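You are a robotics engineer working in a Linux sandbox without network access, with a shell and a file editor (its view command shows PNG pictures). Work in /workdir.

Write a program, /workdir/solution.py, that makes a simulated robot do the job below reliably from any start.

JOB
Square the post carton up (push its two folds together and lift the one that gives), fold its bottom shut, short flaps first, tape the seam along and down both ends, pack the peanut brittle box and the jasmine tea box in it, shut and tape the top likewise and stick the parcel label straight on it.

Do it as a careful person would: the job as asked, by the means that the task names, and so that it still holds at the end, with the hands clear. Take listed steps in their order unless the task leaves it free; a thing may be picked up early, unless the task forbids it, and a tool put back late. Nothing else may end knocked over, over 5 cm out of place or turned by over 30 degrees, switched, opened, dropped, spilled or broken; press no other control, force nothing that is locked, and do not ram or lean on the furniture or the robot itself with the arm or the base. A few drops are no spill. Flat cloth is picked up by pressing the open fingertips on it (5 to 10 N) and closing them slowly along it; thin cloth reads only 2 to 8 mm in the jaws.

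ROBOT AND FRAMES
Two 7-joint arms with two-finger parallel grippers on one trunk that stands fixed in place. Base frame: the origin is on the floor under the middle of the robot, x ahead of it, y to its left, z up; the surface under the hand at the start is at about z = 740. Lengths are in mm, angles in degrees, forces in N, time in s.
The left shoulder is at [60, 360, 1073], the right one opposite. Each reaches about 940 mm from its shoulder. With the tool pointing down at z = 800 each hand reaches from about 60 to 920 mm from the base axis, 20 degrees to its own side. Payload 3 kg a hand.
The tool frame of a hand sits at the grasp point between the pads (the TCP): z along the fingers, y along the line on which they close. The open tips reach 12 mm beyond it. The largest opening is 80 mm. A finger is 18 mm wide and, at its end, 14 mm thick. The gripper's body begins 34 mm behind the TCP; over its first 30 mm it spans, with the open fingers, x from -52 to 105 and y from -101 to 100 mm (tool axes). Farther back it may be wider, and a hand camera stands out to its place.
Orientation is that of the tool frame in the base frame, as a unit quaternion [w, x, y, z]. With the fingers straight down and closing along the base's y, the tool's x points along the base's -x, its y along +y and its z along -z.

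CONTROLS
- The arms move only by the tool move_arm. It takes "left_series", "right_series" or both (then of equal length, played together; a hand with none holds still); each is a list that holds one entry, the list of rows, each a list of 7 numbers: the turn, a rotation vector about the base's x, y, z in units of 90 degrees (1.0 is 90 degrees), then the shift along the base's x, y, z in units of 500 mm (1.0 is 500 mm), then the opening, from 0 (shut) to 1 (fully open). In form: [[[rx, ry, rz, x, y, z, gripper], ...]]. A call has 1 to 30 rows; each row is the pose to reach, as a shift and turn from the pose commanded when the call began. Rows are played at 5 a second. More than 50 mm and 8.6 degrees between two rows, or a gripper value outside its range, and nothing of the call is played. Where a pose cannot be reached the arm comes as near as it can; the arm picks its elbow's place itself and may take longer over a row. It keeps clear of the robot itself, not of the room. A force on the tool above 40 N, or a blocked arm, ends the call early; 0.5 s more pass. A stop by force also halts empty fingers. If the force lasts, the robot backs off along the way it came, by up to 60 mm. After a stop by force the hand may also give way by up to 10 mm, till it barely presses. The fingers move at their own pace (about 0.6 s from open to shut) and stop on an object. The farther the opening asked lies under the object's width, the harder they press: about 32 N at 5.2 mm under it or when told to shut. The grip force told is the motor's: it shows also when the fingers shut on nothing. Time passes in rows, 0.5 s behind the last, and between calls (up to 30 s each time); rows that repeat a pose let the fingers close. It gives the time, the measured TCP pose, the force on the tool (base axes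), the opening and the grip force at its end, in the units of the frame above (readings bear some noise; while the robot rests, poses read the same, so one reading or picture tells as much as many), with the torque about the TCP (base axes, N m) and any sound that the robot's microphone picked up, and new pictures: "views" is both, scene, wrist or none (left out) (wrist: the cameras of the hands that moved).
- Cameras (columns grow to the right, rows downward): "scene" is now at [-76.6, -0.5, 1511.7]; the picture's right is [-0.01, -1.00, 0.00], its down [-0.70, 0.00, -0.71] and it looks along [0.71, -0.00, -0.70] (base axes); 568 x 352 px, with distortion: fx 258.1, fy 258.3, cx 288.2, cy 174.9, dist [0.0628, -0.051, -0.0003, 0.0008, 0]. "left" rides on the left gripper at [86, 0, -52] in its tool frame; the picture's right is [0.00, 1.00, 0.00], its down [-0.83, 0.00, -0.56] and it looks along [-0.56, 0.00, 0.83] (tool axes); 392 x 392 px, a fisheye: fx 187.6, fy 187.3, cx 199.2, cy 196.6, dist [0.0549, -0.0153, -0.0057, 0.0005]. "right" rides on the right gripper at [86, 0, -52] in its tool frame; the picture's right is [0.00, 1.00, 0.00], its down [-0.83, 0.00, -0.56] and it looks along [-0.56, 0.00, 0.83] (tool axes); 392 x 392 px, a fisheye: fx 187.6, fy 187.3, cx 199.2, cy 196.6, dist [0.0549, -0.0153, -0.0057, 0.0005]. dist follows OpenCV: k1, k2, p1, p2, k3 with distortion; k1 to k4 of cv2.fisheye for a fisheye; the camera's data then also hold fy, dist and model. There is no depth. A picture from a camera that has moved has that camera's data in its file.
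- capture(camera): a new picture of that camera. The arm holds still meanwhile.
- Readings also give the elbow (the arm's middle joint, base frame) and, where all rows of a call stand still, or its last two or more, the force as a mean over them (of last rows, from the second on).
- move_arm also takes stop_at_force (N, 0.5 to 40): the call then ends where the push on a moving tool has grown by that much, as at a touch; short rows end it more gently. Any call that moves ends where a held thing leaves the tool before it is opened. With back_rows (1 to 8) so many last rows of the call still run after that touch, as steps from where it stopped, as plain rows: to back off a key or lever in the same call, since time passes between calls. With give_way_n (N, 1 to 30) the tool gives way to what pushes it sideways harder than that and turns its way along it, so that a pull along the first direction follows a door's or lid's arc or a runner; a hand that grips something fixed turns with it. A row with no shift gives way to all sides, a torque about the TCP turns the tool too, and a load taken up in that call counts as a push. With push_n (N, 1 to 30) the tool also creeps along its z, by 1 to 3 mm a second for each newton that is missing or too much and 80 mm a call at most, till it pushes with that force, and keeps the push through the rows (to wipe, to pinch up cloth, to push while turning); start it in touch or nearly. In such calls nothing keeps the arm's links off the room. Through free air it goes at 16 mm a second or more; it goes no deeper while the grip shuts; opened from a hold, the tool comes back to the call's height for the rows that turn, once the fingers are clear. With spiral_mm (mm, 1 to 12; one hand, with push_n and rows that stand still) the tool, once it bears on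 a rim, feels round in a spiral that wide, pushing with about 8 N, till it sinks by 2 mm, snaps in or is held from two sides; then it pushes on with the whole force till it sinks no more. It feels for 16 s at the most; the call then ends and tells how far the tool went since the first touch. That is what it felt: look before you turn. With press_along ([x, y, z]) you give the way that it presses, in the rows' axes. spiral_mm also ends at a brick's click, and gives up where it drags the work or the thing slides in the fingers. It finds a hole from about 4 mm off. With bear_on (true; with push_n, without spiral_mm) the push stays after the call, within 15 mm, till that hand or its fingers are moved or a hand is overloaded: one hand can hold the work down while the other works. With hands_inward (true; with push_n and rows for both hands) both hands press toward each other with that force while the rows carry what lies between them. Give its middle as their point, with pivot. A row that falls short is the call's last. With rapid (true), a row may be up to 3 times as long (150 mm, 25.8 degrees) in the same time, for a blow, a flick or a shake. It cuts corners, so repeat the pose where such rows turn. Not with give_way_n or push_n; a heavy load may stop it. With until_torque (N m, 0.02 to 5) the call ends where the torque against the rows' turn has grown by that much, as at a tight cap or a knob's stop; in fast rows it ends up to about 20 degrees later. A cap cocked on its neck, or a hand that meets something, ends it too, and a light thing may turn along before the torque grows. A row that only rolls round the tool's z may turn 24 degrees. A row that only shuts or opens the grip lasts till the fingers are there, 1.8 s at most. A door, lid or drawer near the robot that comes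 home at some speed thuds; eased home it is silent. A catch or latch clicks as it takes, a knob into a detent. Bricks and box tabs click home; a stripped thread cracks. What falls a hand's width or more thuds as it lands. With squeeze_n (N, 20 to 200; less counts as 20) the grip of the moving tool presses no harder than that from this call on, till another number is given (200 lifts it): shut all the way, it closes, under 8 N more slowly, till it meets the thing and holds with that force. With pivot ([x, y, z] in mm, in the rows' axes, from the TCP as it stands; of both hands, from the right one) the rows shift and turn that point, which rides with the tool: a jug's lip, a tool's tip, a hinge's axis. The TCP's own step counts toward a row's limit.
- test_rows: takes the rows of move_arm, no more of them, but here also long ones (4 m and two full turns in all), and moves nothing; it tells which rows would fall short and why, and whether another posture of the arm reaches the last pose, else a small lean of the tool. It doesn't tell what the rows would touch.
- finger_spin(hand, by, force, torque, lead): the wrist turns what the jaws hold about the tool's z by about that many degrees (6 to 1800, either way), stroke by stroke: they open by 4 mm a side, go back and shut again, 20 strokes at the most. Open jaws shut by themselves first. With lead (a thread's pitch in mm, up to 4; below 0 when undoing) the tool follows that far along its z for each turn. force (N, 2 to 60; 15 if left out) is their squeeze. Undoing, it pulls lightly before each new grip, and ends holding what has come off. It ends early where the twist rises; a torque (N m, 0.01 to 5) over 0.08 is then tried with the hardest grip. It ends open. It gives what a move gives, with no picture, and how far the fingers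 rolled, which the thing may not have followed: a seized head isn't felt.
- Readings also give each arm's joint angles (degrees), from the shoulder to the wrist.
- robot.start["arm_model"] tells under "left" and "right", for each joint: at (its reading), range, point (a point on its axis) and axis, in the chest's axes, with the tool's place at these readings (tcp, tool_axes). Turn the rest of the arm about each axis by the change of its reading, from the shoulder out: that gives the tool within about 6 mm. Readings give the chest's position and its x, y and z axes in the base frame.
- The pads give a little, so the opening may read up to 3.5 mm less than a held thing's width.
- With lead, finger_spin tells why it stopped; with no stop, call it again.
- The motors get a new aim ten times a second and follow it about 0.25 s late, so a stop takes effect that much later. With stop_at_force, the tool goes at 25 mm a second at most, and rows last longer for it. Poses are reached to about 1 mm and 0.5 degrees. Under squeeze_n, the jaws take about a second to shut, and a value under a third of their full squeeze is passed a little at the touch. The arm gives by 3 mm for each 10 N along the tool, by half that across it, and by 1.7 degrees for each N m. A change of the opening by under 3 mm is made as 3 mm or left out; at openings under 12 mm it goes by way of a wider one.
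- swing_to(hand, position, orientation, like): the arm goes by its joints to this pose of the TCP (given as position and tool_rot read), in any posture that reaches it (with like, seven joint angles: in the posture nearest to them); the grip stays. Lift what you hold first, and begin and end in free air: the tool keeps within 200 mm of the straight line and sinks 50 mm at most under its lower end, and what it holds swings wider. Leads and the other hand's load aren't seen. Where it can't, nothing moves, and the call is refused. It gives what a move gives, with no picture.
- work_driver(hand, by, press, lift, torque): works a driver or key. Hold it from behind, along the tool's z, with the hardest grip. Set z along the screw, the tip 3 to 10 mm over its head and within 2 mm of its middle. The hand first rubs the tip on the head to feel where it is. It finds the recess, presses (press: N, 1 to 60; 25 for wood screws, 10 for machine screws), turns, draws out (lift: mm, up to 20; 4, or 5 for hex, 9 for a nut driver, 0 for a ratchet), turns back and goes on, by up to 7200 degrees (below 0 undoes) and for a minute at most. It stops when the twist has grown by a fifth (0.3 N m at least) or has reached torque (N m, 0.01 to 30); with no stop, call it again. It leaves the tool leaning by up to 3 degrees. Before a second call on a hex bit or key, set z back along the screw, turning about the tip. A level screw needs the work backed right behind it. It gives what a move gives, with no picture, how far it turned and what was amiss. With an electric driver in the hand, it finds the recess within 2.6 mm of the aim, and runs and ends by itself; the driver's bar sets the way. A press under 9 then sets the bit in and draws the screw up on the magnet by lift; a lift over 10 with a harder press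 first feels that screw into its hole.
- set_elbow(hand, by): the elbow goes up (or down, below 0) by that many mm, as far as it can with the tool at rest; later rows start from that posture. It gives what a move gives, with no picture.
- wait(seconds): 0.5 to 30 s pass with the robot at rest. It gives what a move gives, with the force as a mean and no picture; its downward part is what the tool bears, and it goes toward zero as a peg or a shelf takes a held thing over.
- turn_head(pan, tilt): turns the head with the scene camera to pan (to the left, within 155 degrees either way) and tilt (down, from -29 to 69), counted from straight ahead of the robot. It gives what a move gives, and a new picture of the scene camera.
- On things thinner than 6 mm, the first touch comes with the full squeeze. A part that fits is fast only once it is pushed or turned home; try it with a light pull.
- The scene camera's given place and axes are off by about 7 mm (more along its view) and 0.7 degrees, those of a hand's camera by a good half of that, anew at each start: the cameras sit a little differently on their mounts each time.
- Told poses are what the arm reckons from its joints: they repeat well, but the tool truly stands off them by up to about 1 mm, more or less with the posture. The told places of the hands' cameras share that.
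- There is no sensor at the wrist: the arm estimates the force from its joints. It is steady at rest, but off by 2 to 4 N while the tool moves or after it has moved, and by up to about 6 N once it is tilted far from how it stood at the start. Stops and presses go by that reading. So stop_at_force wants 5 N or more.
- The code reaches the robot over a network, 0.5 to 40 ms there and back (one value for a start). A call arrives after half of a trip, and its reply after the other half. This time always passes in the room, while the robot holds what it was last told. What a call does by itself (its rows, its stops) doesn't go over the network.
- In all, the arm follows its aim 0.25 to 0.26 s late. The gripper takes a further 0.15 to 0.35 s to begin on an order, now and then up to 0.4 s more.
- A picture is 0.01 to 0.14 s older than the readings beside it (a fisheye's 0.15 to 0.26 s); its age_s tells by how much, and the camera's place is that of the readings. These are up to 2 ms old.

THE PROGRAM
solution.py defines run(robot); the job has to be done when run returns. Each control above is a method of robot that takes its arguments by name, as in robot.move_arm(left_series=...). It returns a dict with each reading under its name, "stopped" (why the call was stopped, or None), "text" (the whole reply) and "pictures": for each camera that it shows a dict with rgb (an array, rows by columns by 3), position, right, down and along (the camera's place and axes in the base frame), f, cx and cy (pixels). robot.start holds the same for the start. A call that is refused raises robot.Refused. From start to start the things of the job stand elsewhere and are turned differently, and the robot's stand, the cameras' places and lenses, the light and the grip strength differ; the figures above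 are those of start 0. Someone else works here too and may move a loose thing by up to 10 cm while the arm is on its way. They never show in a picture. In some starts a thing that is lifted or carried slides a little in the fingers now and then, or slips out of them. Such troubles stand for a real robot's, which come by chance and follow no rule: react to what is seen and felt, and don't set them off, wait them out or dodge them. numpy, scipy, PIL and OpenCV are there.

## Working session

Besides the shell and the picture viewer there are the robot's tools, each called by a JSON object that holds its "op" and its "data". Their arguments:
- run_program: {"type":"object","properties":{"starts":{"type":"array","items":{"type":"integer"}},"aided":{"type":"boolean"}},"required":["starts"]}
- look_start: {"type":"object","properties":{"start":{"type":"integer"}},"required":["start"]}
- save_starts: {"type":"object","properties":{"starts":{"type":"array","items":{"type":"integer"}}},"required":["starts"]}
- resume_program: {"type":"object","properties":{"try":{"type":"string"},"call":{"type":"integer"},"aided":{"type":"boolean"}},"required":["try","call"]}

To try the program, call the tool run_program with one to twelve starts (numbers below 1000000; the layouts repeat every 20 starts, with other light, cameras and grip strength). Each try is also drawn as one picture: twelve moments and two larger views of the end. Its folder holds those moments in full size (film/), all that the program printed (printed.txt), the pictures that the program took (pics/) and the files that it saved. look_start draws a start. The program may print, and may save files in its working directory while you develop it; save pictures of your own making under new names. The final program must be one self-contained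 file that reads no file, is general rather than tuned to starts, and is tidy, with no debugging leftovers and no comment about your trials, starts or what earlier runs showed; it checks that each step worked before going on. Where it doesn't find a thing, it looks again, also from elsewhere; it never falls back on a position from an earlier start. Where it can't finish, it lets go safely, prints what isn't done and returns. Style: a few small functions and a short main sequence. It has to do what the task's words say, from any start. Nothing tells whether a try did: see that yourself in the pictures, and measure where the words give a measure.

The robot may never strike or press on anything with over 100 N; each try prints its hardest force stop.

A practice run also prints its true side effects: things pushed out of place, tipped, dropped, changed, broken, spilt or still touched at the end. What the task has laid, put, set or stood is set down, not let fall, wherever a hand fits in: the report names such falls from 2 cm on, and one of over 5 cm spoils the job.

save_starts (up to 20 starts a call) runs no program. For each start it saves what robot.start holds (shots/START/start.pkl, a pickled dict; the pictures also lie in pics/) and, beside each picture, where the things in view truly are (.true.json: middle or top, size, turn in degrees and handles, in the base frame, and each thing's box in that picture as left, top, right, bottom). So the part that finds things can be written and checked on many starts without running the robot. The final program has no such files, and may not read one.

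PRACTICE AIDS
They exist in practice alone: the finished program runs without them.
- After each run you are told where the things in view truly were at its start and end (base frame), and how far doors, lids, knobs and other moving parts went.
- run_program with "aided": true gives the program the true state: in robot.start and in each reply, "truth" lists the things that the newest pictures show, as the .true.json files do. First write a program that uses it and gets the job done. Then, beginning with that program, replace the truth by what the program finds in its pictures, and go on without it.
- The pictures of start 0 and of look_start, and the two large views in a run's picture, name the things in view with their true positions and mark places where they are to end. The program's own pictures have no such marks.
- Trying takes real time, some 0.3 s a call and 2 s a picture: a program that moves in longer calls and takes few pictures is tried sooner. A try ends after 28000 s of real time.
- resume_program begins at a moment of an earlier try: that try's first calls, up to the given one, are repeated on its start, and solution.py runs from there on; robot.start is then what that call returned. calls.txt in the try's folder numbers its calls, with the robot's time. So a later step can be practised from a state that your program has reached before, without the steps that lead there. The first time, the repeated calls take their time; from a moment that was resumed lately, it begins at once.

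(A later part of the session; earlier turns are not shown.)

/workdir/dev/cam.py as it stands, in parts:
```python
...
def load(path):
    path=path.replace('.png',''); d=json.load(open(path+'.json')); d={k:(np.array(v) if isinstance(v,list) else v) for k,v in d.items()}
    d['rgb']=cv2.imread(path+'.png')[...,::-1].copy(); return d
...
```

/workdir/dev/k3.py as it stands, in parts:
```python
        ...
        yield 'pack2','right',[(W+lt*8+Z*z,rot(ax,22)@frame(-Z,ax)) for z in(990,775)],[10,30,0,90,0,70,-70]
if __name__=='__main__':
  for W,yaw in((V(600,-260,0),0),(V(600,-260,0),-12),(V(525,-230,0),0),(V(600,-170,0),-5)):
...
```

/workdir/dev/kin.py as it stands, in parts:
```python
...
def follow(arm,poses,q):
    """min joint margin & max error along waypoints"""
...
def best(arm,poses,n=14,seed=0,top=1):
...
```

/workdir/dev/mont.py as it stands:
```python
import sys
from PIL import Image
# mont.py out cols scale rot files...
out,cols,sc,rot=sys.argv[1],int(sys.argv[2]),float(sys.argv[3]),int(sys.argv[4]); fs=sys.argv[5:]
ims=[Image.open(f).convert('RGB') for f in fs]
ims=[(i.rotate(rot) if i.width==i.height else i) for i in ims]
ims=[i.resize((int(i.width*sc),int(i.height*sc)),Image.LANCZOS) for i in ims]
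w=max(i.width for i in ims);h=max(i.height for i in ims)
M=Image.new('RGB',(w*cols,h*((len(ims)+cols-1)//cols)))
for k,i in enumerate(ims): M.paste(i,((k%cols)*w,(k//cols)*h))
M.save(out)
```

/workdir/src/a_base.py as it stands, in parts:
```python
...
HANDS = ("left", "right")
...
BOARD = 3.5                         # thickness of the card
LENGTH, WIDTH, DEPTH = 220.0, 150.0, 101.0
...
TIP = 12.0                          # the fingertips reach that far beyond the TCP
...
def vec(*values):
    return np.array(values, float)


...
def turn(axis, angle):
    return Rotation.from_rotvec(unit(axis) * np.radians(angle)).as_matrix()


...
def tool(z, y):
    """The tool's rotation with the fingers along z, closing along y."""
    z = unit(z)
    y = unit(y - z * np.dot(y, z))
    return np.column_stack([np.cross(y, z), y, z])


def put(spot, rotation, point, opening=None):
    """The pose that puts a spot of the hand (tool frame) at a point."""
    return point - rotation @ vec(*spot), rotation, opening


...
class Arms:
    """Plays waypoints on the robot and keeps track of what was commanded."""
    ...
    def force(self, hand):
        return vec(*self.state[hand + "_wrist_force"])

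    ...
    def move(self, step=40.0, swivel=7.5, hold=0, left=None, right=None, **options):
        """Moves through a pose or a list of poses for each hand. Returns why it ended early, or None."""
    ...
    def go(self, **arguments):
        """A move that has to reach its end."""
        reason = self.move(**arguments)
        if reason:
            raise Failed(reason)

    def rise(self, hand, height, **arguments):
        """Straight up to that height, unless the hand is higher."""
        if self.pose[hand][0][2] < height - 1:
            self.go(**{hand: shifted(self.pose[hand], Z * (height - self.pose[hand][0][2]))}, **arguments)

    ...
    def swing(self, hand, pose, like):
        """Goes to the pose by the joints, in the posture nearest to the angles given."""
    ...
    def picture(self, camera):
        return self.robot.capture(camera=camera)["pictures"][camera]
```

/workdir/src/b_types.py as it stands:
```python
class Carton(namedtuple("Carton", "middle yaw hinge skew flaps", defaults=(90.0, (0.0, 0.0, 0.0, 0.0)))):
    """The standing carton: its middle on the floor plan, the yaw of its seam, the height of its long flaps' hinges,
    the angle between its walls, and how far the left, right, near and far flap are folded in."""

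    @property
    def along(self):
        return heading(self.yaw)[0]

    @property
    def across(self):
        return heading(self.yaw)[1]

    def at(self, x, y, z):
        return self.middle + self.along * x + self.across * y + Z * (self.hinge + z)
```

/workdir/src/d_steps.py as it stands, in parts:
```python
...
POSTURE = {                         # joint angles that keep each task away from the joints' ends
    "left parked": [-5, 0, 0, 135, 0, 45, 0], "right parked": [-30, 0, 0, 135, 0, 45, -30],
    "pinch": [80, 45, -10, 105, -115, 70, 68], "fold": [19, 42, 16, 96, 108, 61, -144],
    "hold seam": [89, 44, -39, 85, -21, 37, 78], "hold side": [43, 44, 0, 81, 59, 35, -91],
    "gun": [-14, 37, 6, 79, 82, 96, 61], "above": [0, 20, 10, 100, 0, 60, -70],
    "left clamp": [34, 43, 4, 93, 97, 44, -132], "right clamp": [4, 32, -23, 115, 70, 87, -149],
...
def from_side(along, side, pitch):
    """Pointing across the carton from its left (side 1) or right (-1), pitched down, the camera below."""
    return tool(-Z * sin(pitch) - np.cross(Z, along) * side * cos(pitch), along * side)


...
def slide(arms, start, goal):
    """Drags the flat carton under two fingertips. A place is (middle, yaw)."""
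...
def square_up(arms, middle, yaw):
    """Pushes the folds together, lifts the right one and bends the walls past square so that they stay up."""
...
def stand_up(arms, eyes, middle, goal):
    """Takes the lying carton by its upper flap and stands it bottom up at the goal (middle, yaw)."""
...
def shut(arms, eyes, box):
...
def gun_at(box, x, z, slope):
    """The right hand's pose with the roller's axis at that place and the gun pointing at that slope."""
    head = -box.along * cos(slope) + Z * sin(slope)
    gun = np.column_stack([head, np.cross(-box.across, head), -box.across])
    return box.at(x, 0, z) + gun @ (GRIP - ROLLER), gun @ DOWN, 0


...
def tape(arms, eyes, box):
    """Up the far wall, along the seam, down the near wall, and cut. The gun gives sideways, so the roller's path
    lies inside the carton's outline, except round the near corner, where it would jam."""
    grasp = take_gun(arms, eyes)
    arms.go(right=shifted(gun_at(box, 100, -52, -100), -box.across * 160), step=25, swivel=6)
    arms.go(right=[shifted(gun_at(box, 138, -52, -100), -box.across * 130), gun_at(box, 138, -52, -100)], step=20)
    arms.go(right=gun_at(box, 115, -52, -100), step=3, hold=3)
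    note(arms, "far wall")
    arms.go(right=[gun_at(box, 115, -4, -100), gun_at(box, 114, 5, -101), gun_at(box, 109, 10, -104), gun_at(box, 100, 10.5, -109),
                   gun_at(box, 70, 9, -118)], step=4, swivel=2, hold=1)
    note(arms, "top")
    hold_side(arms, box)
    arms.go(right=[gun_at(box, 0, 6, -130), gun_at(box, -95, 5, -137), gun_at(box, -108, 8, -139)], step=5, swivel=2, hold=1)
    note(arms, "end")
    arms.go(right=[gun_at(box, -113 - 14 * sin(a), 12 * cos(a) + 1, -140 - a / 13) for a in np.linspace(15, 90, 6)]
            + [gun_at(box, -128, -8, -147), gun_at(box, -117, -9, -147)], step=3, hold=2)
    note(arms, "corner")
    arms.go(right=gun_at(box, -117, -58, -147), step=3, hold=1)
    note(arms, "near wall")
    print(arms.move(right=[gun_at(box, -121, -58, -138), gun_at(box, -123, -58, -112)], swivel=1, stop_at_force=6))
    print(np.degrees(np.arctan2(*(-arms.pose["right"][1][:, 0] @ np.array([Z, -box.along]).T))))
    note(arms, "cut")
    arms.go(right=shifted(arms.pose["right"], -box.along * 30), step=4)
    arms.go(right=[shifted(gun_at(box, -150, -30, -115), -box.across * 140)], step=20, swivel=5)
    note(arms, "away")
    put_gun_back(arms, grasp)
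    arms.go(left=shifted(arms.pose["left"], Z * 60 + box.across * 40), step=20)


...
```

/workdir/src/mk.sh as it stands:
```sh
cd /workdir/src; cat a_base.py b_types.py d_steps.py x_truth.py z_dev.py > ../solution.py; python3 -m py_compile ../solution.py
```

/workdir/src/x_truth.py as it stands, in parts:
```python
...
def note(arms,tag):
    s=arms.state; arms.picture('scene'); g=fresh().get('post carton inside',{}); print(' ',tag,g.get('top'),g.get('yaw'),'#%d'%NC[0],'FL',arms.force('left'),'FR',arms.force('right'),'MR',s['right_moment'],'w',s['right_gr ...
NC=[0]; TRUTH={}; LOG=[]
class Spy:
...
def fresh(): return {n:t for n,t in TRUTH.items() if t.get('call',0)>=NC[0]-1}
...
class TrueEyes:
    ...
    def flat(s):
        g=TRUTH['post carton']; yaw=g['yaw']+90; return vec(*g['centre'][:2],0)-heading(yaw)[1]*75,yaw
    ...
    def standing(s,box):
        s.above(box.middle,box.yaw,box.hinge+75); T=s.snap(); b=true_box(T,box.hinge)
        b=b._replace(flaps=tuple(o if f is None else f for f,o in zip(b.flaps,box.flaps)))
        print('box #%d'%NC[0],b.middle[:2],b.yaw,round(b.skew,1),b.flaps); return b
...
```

View /tmp/m.png

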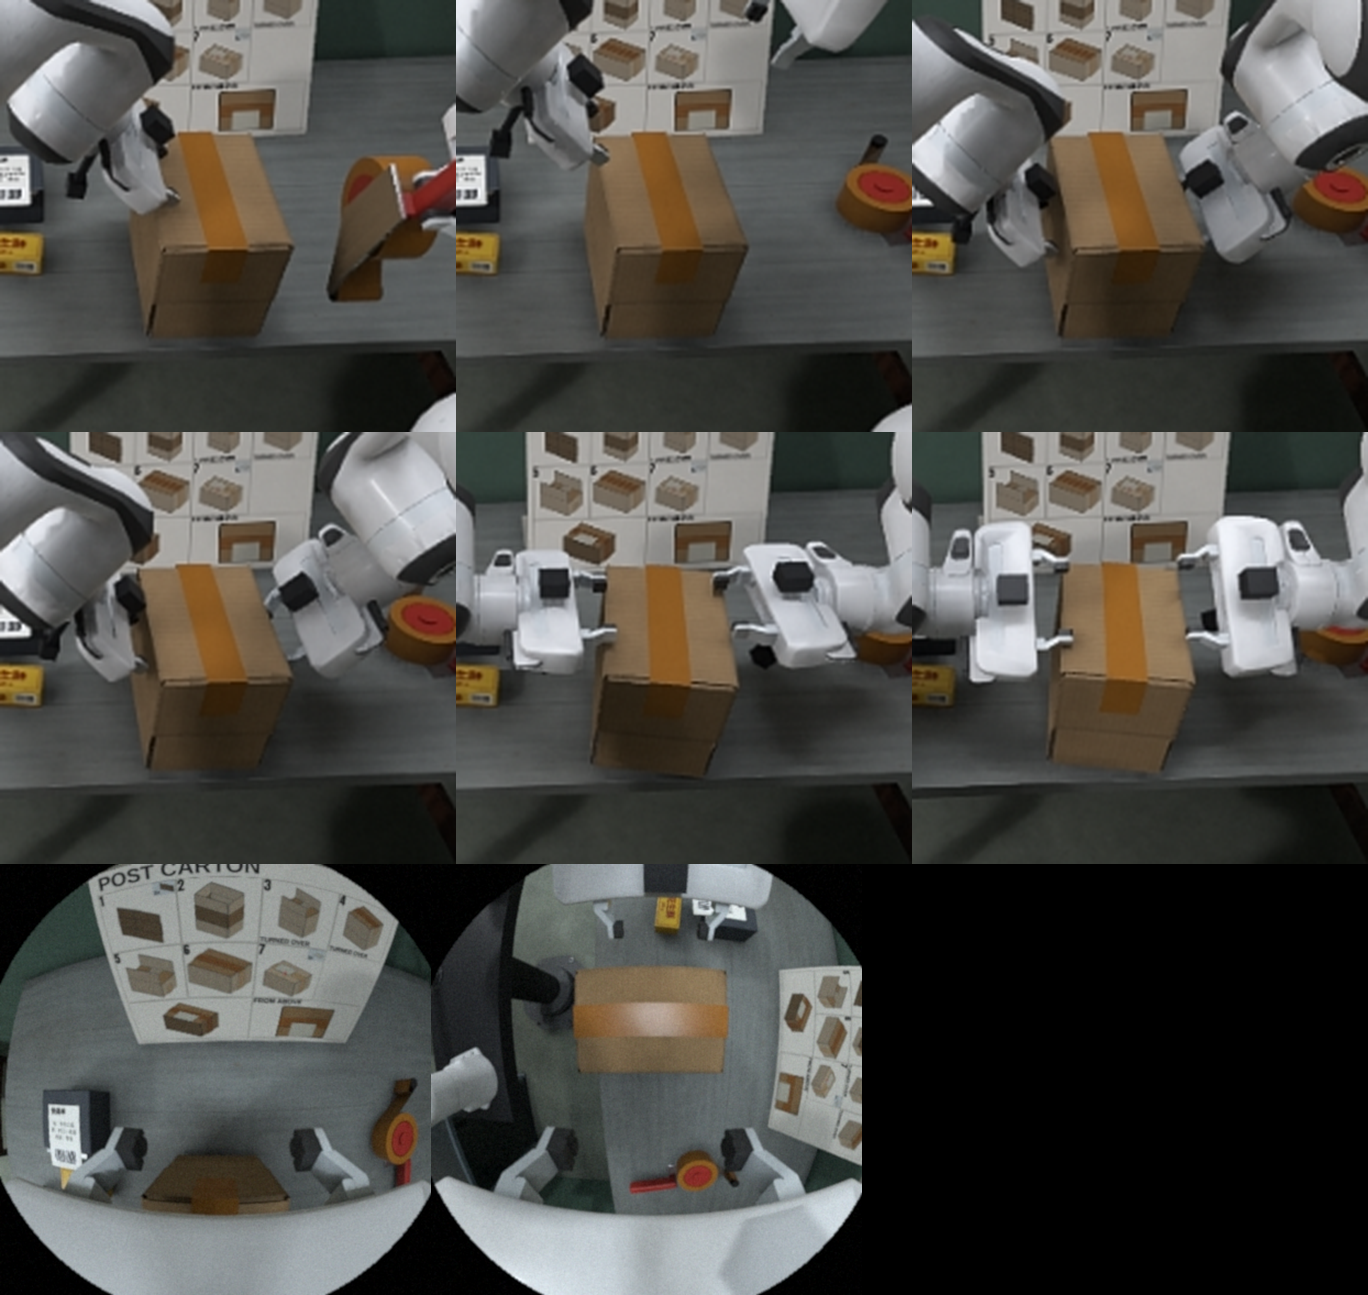

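```bash
cd /workdir; python3 - <<'EOF'
s=open('src/d_steps.py').read()
a=s.index("    print(arms.move(right=[gun_at(box, -121"); b=s.index('    note(arms, "cut")')
s=s[:a]+"    arms.go(right=[gun_at(box, -121, -58, -138), gun_at(box, -123, -58, -127)], swivel=1.5, hold=1)\n"+s[b:]
for t in ("78","far wall","top","end","corner","away"): s=s.replace('    note(arms, "%s")\n'%t,'')
open('src/d_steps.py','w').write(s)
EOF
cat > src/z_dev.py <<'EOF'
def run(robot):
    arms=Arms(Spy(robot)); eyes=TrueEyes(arms)
    m,yaw=eyes.flat(); spot=vec(615,-305,0); work=vec(610,-245,0),4.
    try:
        slide(arms,(m,yaw),(spot,0)); square_up(arms,spot,0); stand_up(arms,eyes,spot,work)
        box=shut(arms,eyes,Carton(*work,917.)); tape(arms,eyes,box)
        arms.rise("left", box.hinge + 100); box = eyes.standing(box)
        def hands(height,pitch,gap):
            return {hand: put((-9, 0, TIP), from_side(box.along, side, pitch), box.middle + box.across * side * (WIDTH / 2 + BOARD + gap) + Z * height, 80) for hand, side in zip(HANDS, (1, -1))}
        for hand, pose in hands(1010, 40, 90).items(): arms.swing(hand, pose, POSTURE[hand + " clamp"])
        arms.go(step=25,**hands(940,40,25)); arms.go(step=25,**hands(850,40,15)); note(arms,'near')
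        arms.go(step=2,hold=2,**hands(850,40,-7)); note(arms,'clamp'); arms.picture('left'); arms.picture('right')
        for z in (853,858,866,880): arms.go(step=2,hold=3,**hands(z,40,-7)); note(arms,z)
        arms.picture('left'); arms.picture('right')
    except (Failed,robot.Refused) as e: print('FAILED #%d'%NC[0],e); arms.picture('scene')
EOF
sh src/mk.sh
```

```text
(no output)
```

{"op": "run_program", "data": {"starts": [39], "aided": true}}

```text
start 39: the program ran to its end; ended at 328 s after 157 calls; force stops 0; side effects: pc carton is still touched; pc carton back is still touched; picture: runs/050_start39/film.png
truly, at the start (base frame, mm): post carton middle [642.0, -225.0, 742.0], turned -90.0 degrees; peanut brittle box middle [614.0, 32.0, 758.0], turned -96.0 degrees; post carton inside top [597.0, -225.0, 818.0], turned -90.0 degrees; jasmine tea box middle [525.0, 179.0, 760.0], turned 162.0 degrees; parcel label middle [717.0, 30.0, 815.0], turned -90.0 degrees; label feeder middle [743.0, 30.0, 777.0], turned -90.0 degrees; post carton back bottom flap middle [553.0, -375.0, 751.0], turned to 0.0 degrees (shut 90.0, open 0.0); post carton back wall middle [642.0, -375.0, 751.0], turned to 178.0 degrees (shut 90.0, open 0.0); post carton back top flap middle [731.0, -375.0, 751.0], turned to 0.0 degrees (shut 90.0, open 0.0); post carton front bottom flap middle [553.0, -225.0, 742.0], turned to 0.0 degrees (shut 90.0, open 0.0); post carton left bottom flap middle [557.0, -190.0, 748.0], turned to 0.0 degrees (shut 90.0, open 0.0); post carton left wall middle [642.0, -190.0, 748.0], turned to 2.0 degrees (shut 90.0, open 0.0); post carton front top flap middle [731.0, -225.0, 742.0], turned to 0.0 degrees (shut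 90.0, open 0.0); post carton left top flap middle [727.0, -190.0, 748.0], turned to 0.0 degrees (shut 90.0, open 0.0); red tape gun middle [651.0, -636.0, 769.0], turned 10.0 degrees
truly, at the end (base frame, mm): post carton middle [585.0, -323.0, 866.0], turned 1.0 degrees; peanut brittle box middle [614.0, 32.0, 758.0], turned -96.0 degrees; post carton inside top [584.0, -247.0, 911.0], turned 1.0 degrees; jasmine tea box middle [525.0, 179.0, 760.0], turned 162.0 degrees; parcel label middle [717.0, 30.0, 815.0], turned -90.0 degrees; post carton back wall middle [583.0, -170.0, 866.0], turned to 90.1 degrees (shut 90.0, open 0.0); post carton front bottom flap middle [585.0, -285.0, 917.0], turned to 90.2 degrees (shut 90.0, open 0.0); post carton back bottom flap middle [583.0, -208.0, 917.0], turned to 90.2 degrees (shut 90.0, open 0.0); post carton back top flap middle [583.0, -170.0, 778.0], turned to 1.0 degrees (shut 90.0, open 0.0); post carton front top flap middle [585.0, -323.0, 778.0], turned to 1.1 degrees (shut 90.0, open 0.0); post carton left bottom flap middle [510.0, -248.0, 913.0], turned to 89.9 degrees (shut 90.0, open 0.0); post carton left wall middle [472.0, -248.0, 866.0], turned to 89.9 degrees (shut 90.0, open 0.0); post carton right top flap middle [696.0, -245.0, 782.0], turned to -0.0 degrees (shut 90.0, open 0.0); post carton left top flap middle [472.0, -248.0, 782.0], turned to 0.0 degrees (shut 90.0, open 0.0); label feeder middle [743.0, 30.0, 777.0], turned -90.0 degrees; red tape gun middle [653.0, -635.0, 769.0], turned 10.0 degrees
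truly, parts that move: post carton back bottom flap turns from 90 (shut) to 0 (open) degrees: 0 at the start, -2.1 to 90.3 on the way, 90.2 at the end; post carton back wall turns from 90 (shut) to 0 (open) degrees: 178 at the start, 47.4 to 178 on the way, 90.1 at the end; post carton back top flap turns from 90 (shut) to 0 (open) degrees: 0 at the start, -1.8 to 3.4 on the way, 1 at the end; post carton front bottom flap turns from 90 (shut) to 0 (open) degrees: 0 at the start, -1.5 to 90.3 on the way, 90.2 at the end; post carton left bottom flap turns from 90 (shut) to 0 (open) degrees: 0 at the start, 0 to 119.1 on the way, 89.9 at the end; post carton left wall turns from 90 (shut) to 0 (open) degrees: 2 at the start, 2 to 132.6 on the way, 89.9 at the end; post carton front top flap turns from 90 (shut) to 0 (open) degrees: 0 at the start, 0 to 3.7 on the way, 1.1 at the end; post carton left top flap turns from 90 (shut) to 0 (open) degrees: 0 at the start, 0 to 0 on the way, 0 at the end
lying #26 [617.0, -297.0, 742.0] 0.0 85.8
box #40 [ 594.2 -246.4] 4.0 82.7 (-0.1, 0.1, 0.0, 0.0)
box #48 [ 587.8 -244.3] 3.0 87.1 (-0.1, -1.5, 47.4, 0.0)
box #56 [ 593.7 -248.3] 2.0 87.4 (-0.2, -1.4, 47.3, 47.3)
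box #64 [ 594.9 -247.3] 2.0 87.3 (-0.2, -1.4, 63.9, 47.3)
box #74 [ 594.7 -247.3] 2.0 87.4 (-0.4, -1.4, 63.9, 64.7)
box #86 [ 587.1 -245.3] 1.0 87.4 (43.7, -1.4, 83.8, 88.6)
box #96 [ 584.4 -246.3] 1.0 89.4 (38.1, 44.7, 86.9, 86.3)
box #103 [ 583.8 -248.3] 1.0 89.9 (90.3, 90.3, 90.0, 90.0)
  near wall [584.0, -248.0, 911.0] 1.0 #124 FL [ 1.1 -1.1 23.8] FR [-3.9  2.2 -1. ] MR [-0.28, 0.98, -0.02] w 22.7
  cut [584.0, -247.0, 911.0] 1.0 #126 FL [ 1.1 -0.8 23.8] FR [-5.2  0.7  1.4] MR [-0.14, 0.69, -0.16] w 22.7
box #138 [ 583.8 -246.3] 1.0 89.9 (90.3, 90.2, 90.0, 90.0)
  near [584.0, -246.0, 911.0] 1.0 #143 FL [-0.3 -0.7  2.1] FR [-0.5  1.3  1.8] MR [-0.18, -0.02, -0.08] w 79.8
  clamp [584.0, -246.0, 911.0] 1.0 #145 FL [-0.4 13.4  1. ] FR [  0.3 -11.6   1. ] MR [-0.17, 0.01, -0.01] w 79.8
  853 [584.0, -246.0, 911.0] 1.0 #149 FL [ 0.4 13.   0.7] FR [  0.9 -12.2   1.1] MR [-0.13, 0.08, 0.01] w 79.8
  858 [584.0, -247.0, 911.0] 1.0 #151 FL [-0.2 12.9  0.6] FR [  1.  -10.1   1.2] MR [-0.28, 0.04, 0.11] w 79.8
  866 [584.0, -246.0, 911.0] 1.0 #153 FL [ 0.7 11.4  0.2] FR [  0.4 -11.4  -0.3] MR [-0.05, 0.16, 0.06] w 79.8
  880 [584.0, -247.0, 911.0] 1.0 #155 FL [ 0.  12.2  1.4] FR [ -0.3 -10.4   0.6] MR [-0.11, 0.0, 0.14] w 79.8
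```

```bash
cd /workdir; D=$(ls -d runs/*|tail -1); python3 dev/mont.py /tmp/m.png 4 0.95 0 $(ls $D/pics/*t.png | tail -4)
```

```text
(no output)
```

View /tmp/m.png

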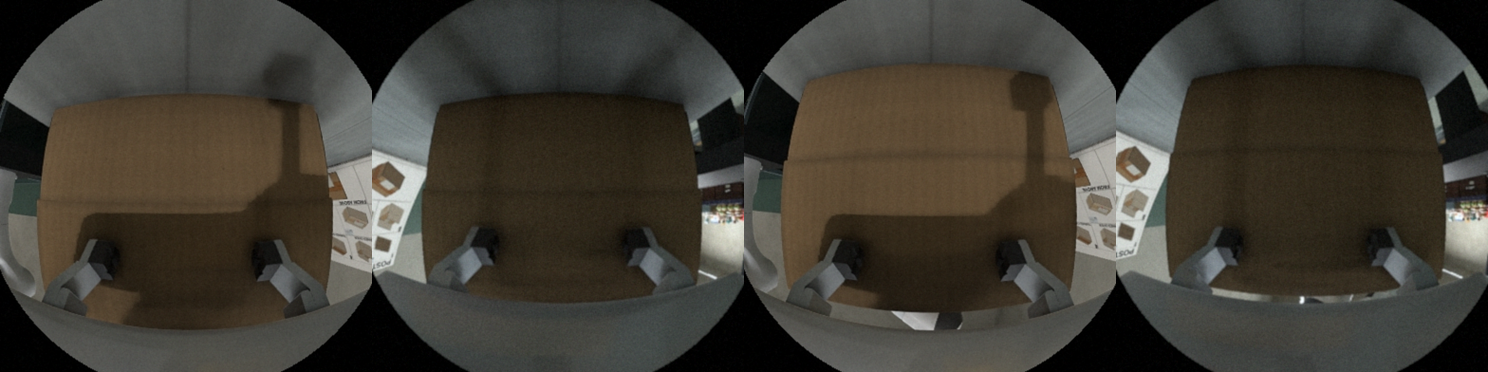

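```bash
cd /workdir; cat > src/z_dev.py <<'EOF'
def run(robot):
    arms=Arms(Spy(robot)); eyes=TrueEyes(arms)
    box=Carton(vec(584,-246.3,0),1.,917.)
    def hands(height,pitch,gap,w):
        return {hand: put((-9*(pitch>0), 0, TIP), from_side(box.along, side, pitch), box.middle + box.across * side * (WIDTH / 2 + BOARD + gap) + Z * height, w) for hand, side in zip(HANDS, (1, -1))}
    def z(): arms.picture('scene'); return fresh()['post carton inside']['top'][2]
    for pitch,w,gap in ((40,80,-13),(40,0,-7),(20,80,-7),(8,80,-7),(0,80,-7),(0,0,-7)):
        arms.go(step=25,hold=2,**hands(875,pitch,12,w)); arms.go(step=3,hold=1,**hands(875,pitch,gap,w))
        arms.go(step=5,**hands(895,pitch,gap,w)); a=z(); robot.wait(seconds=3); print(pitch,w,gap,arms.force('left'),arms.force('right'),a,z())
        arms.go(step=5,**hands(876,pitch,gap,w)); arms.go(step=5,**hands(876,pitch,12,w))
EOF
sh src/mk.sh
```

```text
(no output)
```

{"op": "resume_program", "data": {"try": "050_start39", "call": 143, "aided": true}}

```text
start 39: the program ran to its end; ended at 386 s after 48 calls; force stops 0; side effects: none; picture: runs/051_start39/film.png
truly, at the start (base frame, mm): post carton middle [642.0, -225.0, 742.0], turned -90.0 degrees; peanut brittle box middle [614.0, 32.0, 758.0], turned -96.0 degrees; post carton inside top [597.0, -225.0, 818.0], turned -90.0 degrees; jasmine tea box middle [525.0, 179.0, 760.0], turned 162.0 degrees; parcel label middle [717.0, 30.0, 815.0], turned -90.0 degrees; label feeder middle [743.0, 30.0, 777.0], turned -90.0 degrees; post carton back bottom flap middle [553.0, -375.0, 751.0], turned to 0.0 degrees (shut 90.0, open 0.0); post carton back wall middle [642.0, -375.0, 751.0], turned to 178.0 degrees (shut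 90.0, open 0.0); post carton back top flap middle [731.0, -375.0, 751.0], turned to 0.0 degrees (shut 90.0, open 0.0); post carton front bottom flap middle [553.0, -225.0, 742.0], turned to 0.0 degrees (shut 90.0, open 0.0); post carton left bottom flap middle [557.0, -190.0, 748.0], turned to 0.0 degrees (shut 90.0, open 0.0); post carton left wall middle [642.0, -190.0, 748.0], turned to 2.0 degrees (shut 90.0, open 0.0); post carton front top flap middle [731.0, -225.0, 742.0], turned to 0.0 degrees (shut 90.0, open 0.0); post carton left top flap middle [727.0, -190.0, 748.0], turned to 0.0 degrees (shut 90.0, open 0.0); red tape gun middle [651.0, -636.0, 769.0], turned 10.0 degrees
truly, at the end (base frame, mm): post carton middle [585.0, -323.0, 866.0], turned 2.0 degrees; peanut brittle box middle [614.0, 32.0, 758.0], turned -96.0 degrees; post carton inside top [583.0, -246.0, 911.0], turned 2.0 degrees; jasmine tea box middle [525.0, 179.0, 760.0], turned 162.0 degrees; parcel label middle [717.0, 30.0, 815.0], turned -90.0 degrees; post carton back wall middle [580.0, -169.0, 866.0], turned to 90.2 degrees (shut 90.0, open 0.0); post carton back bottom flap middle [582.0, -207.0, 917.0], turned to 89.9 degrees (shut 90.0, open 0.0); post carton front bottom flap middle [584.0, -285.0, 917.0], turned to 90.0 degrees (shut 90.0, open 0.0); post carton back top flap middle [580.0, -170.0, 778.0], turned to 0.7 degrees (shut 90.0, open 0.0); post carton front top flap middle [585.0, -322.0, 778.0], turned to 0.7 degrees (shut 90.0, open 0.0); post carton left bottom flap middle [509.0, -248.0, 913.0], turned to 89.7 degrees (shut 90.0, open 0.0); post carton left wall middle [471.0, -249.0, 866.0], turned to 89.8 degrees (shut 90.0, open 0.0); post carton left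 top flap middle [471.0, -249.0, 782.0], turned to 0.0 degrees (shut 90.0, open 0.0); label feeder middle [743.0, 30.0, 777.0], turned -90.0 degrees; red tape gun middle [651.0, -636.0, 769.0], turned 10.0 degrees; leaflet middle [991.0, -300.0, 873.0], turned -90.0 degrees
truly, parts that move: post carton back bottom flap turns from 90 (shut) to 0 (open) degrees: 0 at the start, -2.1 to 90.3 on the way, 89.9 at the end; post carton back wall turns from 90 (shut) to 0 (open) degrees: 178 at the start, 47.4 to 178 on the way, 90.2 at the end; post carton back top flap turns from 90 (shut) to 0 (open) degrees: 0 at the start, -1.8 to 3.4 on the way, 0.7 at the end; post carton front bottom flap turns from 90 (shut) to 0 (open) degrees: 0 at the start, -1.5 to 90.3 on the way, 90 at the end; post carton left bottom flap turns from 90 (shut) to 0 (open) degrees: 0 at the start, 0 to 119.1 on the way, 89.7 at the end; post carton left wall turns from 90 (shut) to 0 (open) degrees: 2 at the start, 2 to 132.6 on the way, 89.8 at the end; post carton front top flap turns from 90 (shut) to 0 (open) degrees: 0 at the start, 0 to 3.7 on the way, 0.7 at the end; post carton left top flap turns from 90 (shut) to 0 (open) degrees: 0 at the start, 0 to 0 on the way, 0 at the end
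40 80 -13 [ 0.3 23.   1.3] [  1.3 -22.    0.2] 911.0 911.0
40 0 -7 [ 0.8 13.2  1.1] [  0.2 -12.3   1.3] 911.0 911.0
20 80 -7 [ 0.  11.9  1.4] [  0.3 -11.    1.1] 911.0 911.0
8 80 -7 [ 0.3 12.1  1.2] [  1.2 -10.4   1.1] 929.0 929.0
0 80 -7 [-1.1 12.8  2.6] [  3.4 -11.2  -0.4] 930.0 930.0
0 0 -7 [ 2.  11.7  1.5] [  0.7 -10.5   0.7] 930.0 930.0
```

```bash
cd /workdir; cat > dev/k4.py <<'EOF'
import sys; sys.path.insert(0,'/workdir/dev')
exec(open('/workdir/src/a_base.py').read()); exec(open('/workdir/src/b_types.py').read()); exec(open('/workdir/src/d_steps.py').read())
from kin import *
A=arms(19)
def rep(n,h,P,k=8,top=1):
    r=best(A[h],[p[:2] for p in P],n=k,top=top)
    if not r: print('  ',n,h,'NONE')
    for m,Q in r: print('  ',n,h[0],int(m),[int(x) for x in Q[0]],[int(x) for x in Q[-1]])
if __name__=='__main__':
  for W,yaw in((vec(585,-245,0),0),(vec(560,-200,0),5),(vec(590,-180,0),-8)):
    print(W[:2],yaw); b=Carton(W,yaw,917.); ax,lt=b.along,b.across
    for h,s in zip(HANDS,(1,-1)):
        R=tool(-lt*s,-ax*s); P=b.at(-60,s*90,-25)
        rep('tip',h,[(P+Z*100+lt*s*40,R),(P,R),(P+Z*100+ax*50,turn(lt,45)@R),(P+Z*22+ax*100,turn(lt,90)@R),(P+Z*130+ax*100+lt*s*40,turn(lt,90)@R)])
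    hold=tool(turn(Z,-15)@ax,Z); p=b.at(-105,0,48)
    rep('pinch','left',[(p-ax*50,hold),(p,hold),(p+Z*130+ax*100,turn(lt,50)@hold),(b.at(111,0,-13),turn(lt,90)@hold)])
    b=b._replace(hinge=843.)
    R=turn(ax,-28)@tool(-Z,-ax); rep('pack','left',[(b.at(0,-15,z),R) for z in(150,-65)],14,2)
    for h,s in zip(HANDS,(1,-1)): rep('spread',h,[(b.at(0,s*y,z),from_side(ax,s,60)) for y,z in((60,150),(60,65),(125,35))])
EOF
python3 dev/k4.py
```

```text
[ 585. -245.] 0
   tip left NONE
   tip right NONE
   pinch left NONE
   pack l 12 [82, 62, -64, 68, 81, 69, 106] [73, 75, -46, 63, 84, 52, 98]
   pack l 12 [82, 62, -64, 68, 81, 69, 106] [73, 75, -46, 63, 84, 52, 98]
   spread l 58 [52, 33, -11, 89, 42, 43, -73] [46, 36, -6, 100, 52, 33, -90]
   spread r 45 [35, 4, -38, 127, 40, 57, -117] [27, 21, -36, 126, 53, 56, -137]
[ 560. -200.] 5
   tip l 0 [-4, 20, 37, 131, 117, 62, 21] [-29, 46, 66, 114, 92, 38, 118]
   tip right NONE
   pinch l 39 [76, 29, -3, 115, -111, 73, 58] [30, 59, 18, 55, -5, 55, -44]
   pack l 17 [-6, 72, 81, 86, -67, 55, -189] [1, 81, 60, 82, -69, 34, -191]
   pack l 17 [-6, 72, 81, 86, -67, 55, -189] [1, 81, 60, 82, -69, 34, -191]
   spread l 60 [61, 24, -21, 104, 48, 38, -75] [54, 29, -14, 113, 63, 29, -96]
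   spread r 43 [38, 2, -36, 130, 38, 56, -116] [31, 19, -35, 128, 52, 54, -137]
[ 590. -180.] -8
   tip left NONE
   tip right NONE
   pinch left NONE
   pack l 27 [82, 53, -61, 79, 76, 70, 91] [74, 68, -45, 76, 85, 56, 81]
   pack l 27 [81, 52, -59, 79, 74, 69, 91] [73, 67, -44, 76, 85, 55, 81]
   spread l 62 [28, 28, 10, 95, 30, 44, -80] [22, 34, 12, 103, 36, 35, -94]
   spread r 41 [41, 2, -35, 131, 42, 47, -105] [34, 16, -34, 132, 60, 46, -128]
```

```bash
cd /workdir; cat > /tmp/k.py <<'EOF'
__name__='x'; exec(open('/workdir/dev/k4.py').read())
def fol(n,h,P,q):
    m,E,Q=follow(A[h],[p[:2] for p in P],q); print('  ',n,h[0],int(m),'err',int(E),[int(x) for x in Q[0]],[int(x) for x in Q[-1]])
for W,yaw in((vec(585,-245,0),0),(vec(560,-200,0),5),(vec(600,-270,0),4)):
    print(W[:2],yaw); b=Carton(W,yaw,917.); ax,lt=b.along,b.across
    for h,s in zip(HANDS,(1,-1)):
        R=from_side(ax,s,0); P=b.at(-60,s*90,-25)
        fol('tip',h,[(P+Z*100+lt*s*40,R),(P,R),(P+Z*100+ax*50,turn(lt,45)@R),(P+Z*22+ax*100,turn(lt,90)@R),(P+Z*130+ax*100+lt*s*40,turn(lt,90)@R)],POSTURE[h+' clamp'])
    hold=tool(turn(Z,-15)@ax,Z); p=b.at(-105,0,48)
    for gx in (111,70): fol('pinch','left',[(p-ax*50,hold),(p,hold),(p+Z*130+ax*100,turn(lt,50)@hold),(b.at(gx,0,-13),turn(lt,90)@hold)],POSTURE['pinch'])
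EOF
python3 /tmp/k.py
```

```text
[ 585. -245.] 0
   tip l 47 err 0 [16, 25, 16, 119, 113, 66, -150] [2, 36, 31, 100, 98, 57, -50]
   tip r 48 err 0 [-8, 22, -21, 124, 70, 111, -151] [-7, 30, -18, 106, 78, 113, -50]
   pinch l 13 err 38 [84, 33, -16, 109, -113, 63, 60] [38, 78, 14, 19, -4, 71, -48]
   pinch l 28 err 7 [84, 33, -16, 109, -113, 63, 60] [37, 70, 15, 34, -3, 65, -46]
[ 560. -200.] 5
   tip l 40 err 0 [17, 16, 15, 131, 120, 68, -155] [-3, 27, 33, 115, 107, 59, -57]
   tip r 47 err 0 [-5, 20, -19, 126, 68, 110, -151] [-3, 28, -17, 108, 76, 112, -51]
   pinch l 39 err 0 [84, 30, -12, 115, -109, 70, 59] [32, 59, 14, 55, -1, 55, -45]
   pinch l 47 err 0 [84, 30, -12, 115, -109, 70, 59] [32, 51, 14, 70, -1, 48, -43]
[ 600. -270.] 4
   tip l 43 err 0 [17, 27, 20, 115, 119, 60, -153] [0, 40, 38, 98, 100, 49, -53]
   tip r 51 err 0 [-11, 28, -19, 113, 67, 116, -149] [-10, 37, -17, 94, 77, 117, -47]
   pinch l 27 err 57 [83, 40, -15, 98, -107, 63, 54] [37, 71, 12, 33, -2, 63, -44]
   pinch l 7 err 32 [83, 40, -15, 98, -107, 63, 54] [41, 81, 15, 13, -5, 73, -42]
```

```bash
cd /workdir; python3 - <<'EOF'
import json,glob
d=json.load(open(glob.glob('shots/19/pics/*scene.true.json')[0]))
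for t in (d if isinstance(d,list) else d.get('things',d)):
    if 'carton' not in t['name']: print({k:v for k,v in t.items() if k!='box'})
EOF
cat dev/lay.py | head -30
```

```text
{'name': 'peanut brittle box', 'centre': [614.0, 32.0, 758.0], 'size': [110.0, 52.0, 36.0], 'yaw': -96.0, 'tilt': 0, 'foot_top_z': [740.0, 776.0]}
{'name': 'jasmine tea box', 'centre': [525.0, 179.0, 760.0], 'size': [80.0, 50.0, 40.0], 'yaw': 162.0, 'tilt': 0, 'foot_top_z': [740.0, 780.0]}
{'name': 'parcel label', 'centre': [717.0, 30.0, 815.0], 'size': [76.0, 114.0, 0.0], 'yaw': -90.0, 'tilt': 0, 'foot_top_z': [814.0, 816.0]}
{'name': 'label feeder', 'centre': [743.0, 30.0, 777.0], 'size': [120.0, 118.0, 75.0], 'yaw': -90.0, 'tilt': 0, 'foot_top_z': [740.0, 815.0]}
{'name': 'red tape gun', 'centre': [651.0, -636.0, 769.0], 'size': [307.0, 125.0, 58.0], 'yaw': 10.0, 'tilt': 0, 'foot_top_z': [740.0, 798.0], 'handles': [[562.0, -669.0, 769.0]]}
import json,numpy as np
def layouts():
    out=[]
    for s in range(20):
        T={}
        for c in('scene','left','right'):
            try:
                for t in json.load(open(f'/workdir/shots/{s}/pics/000_{c}.true.json'))['things']: T[t['name']]=t
            except Exception as e: pass
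        out.append(T)
    return out
```

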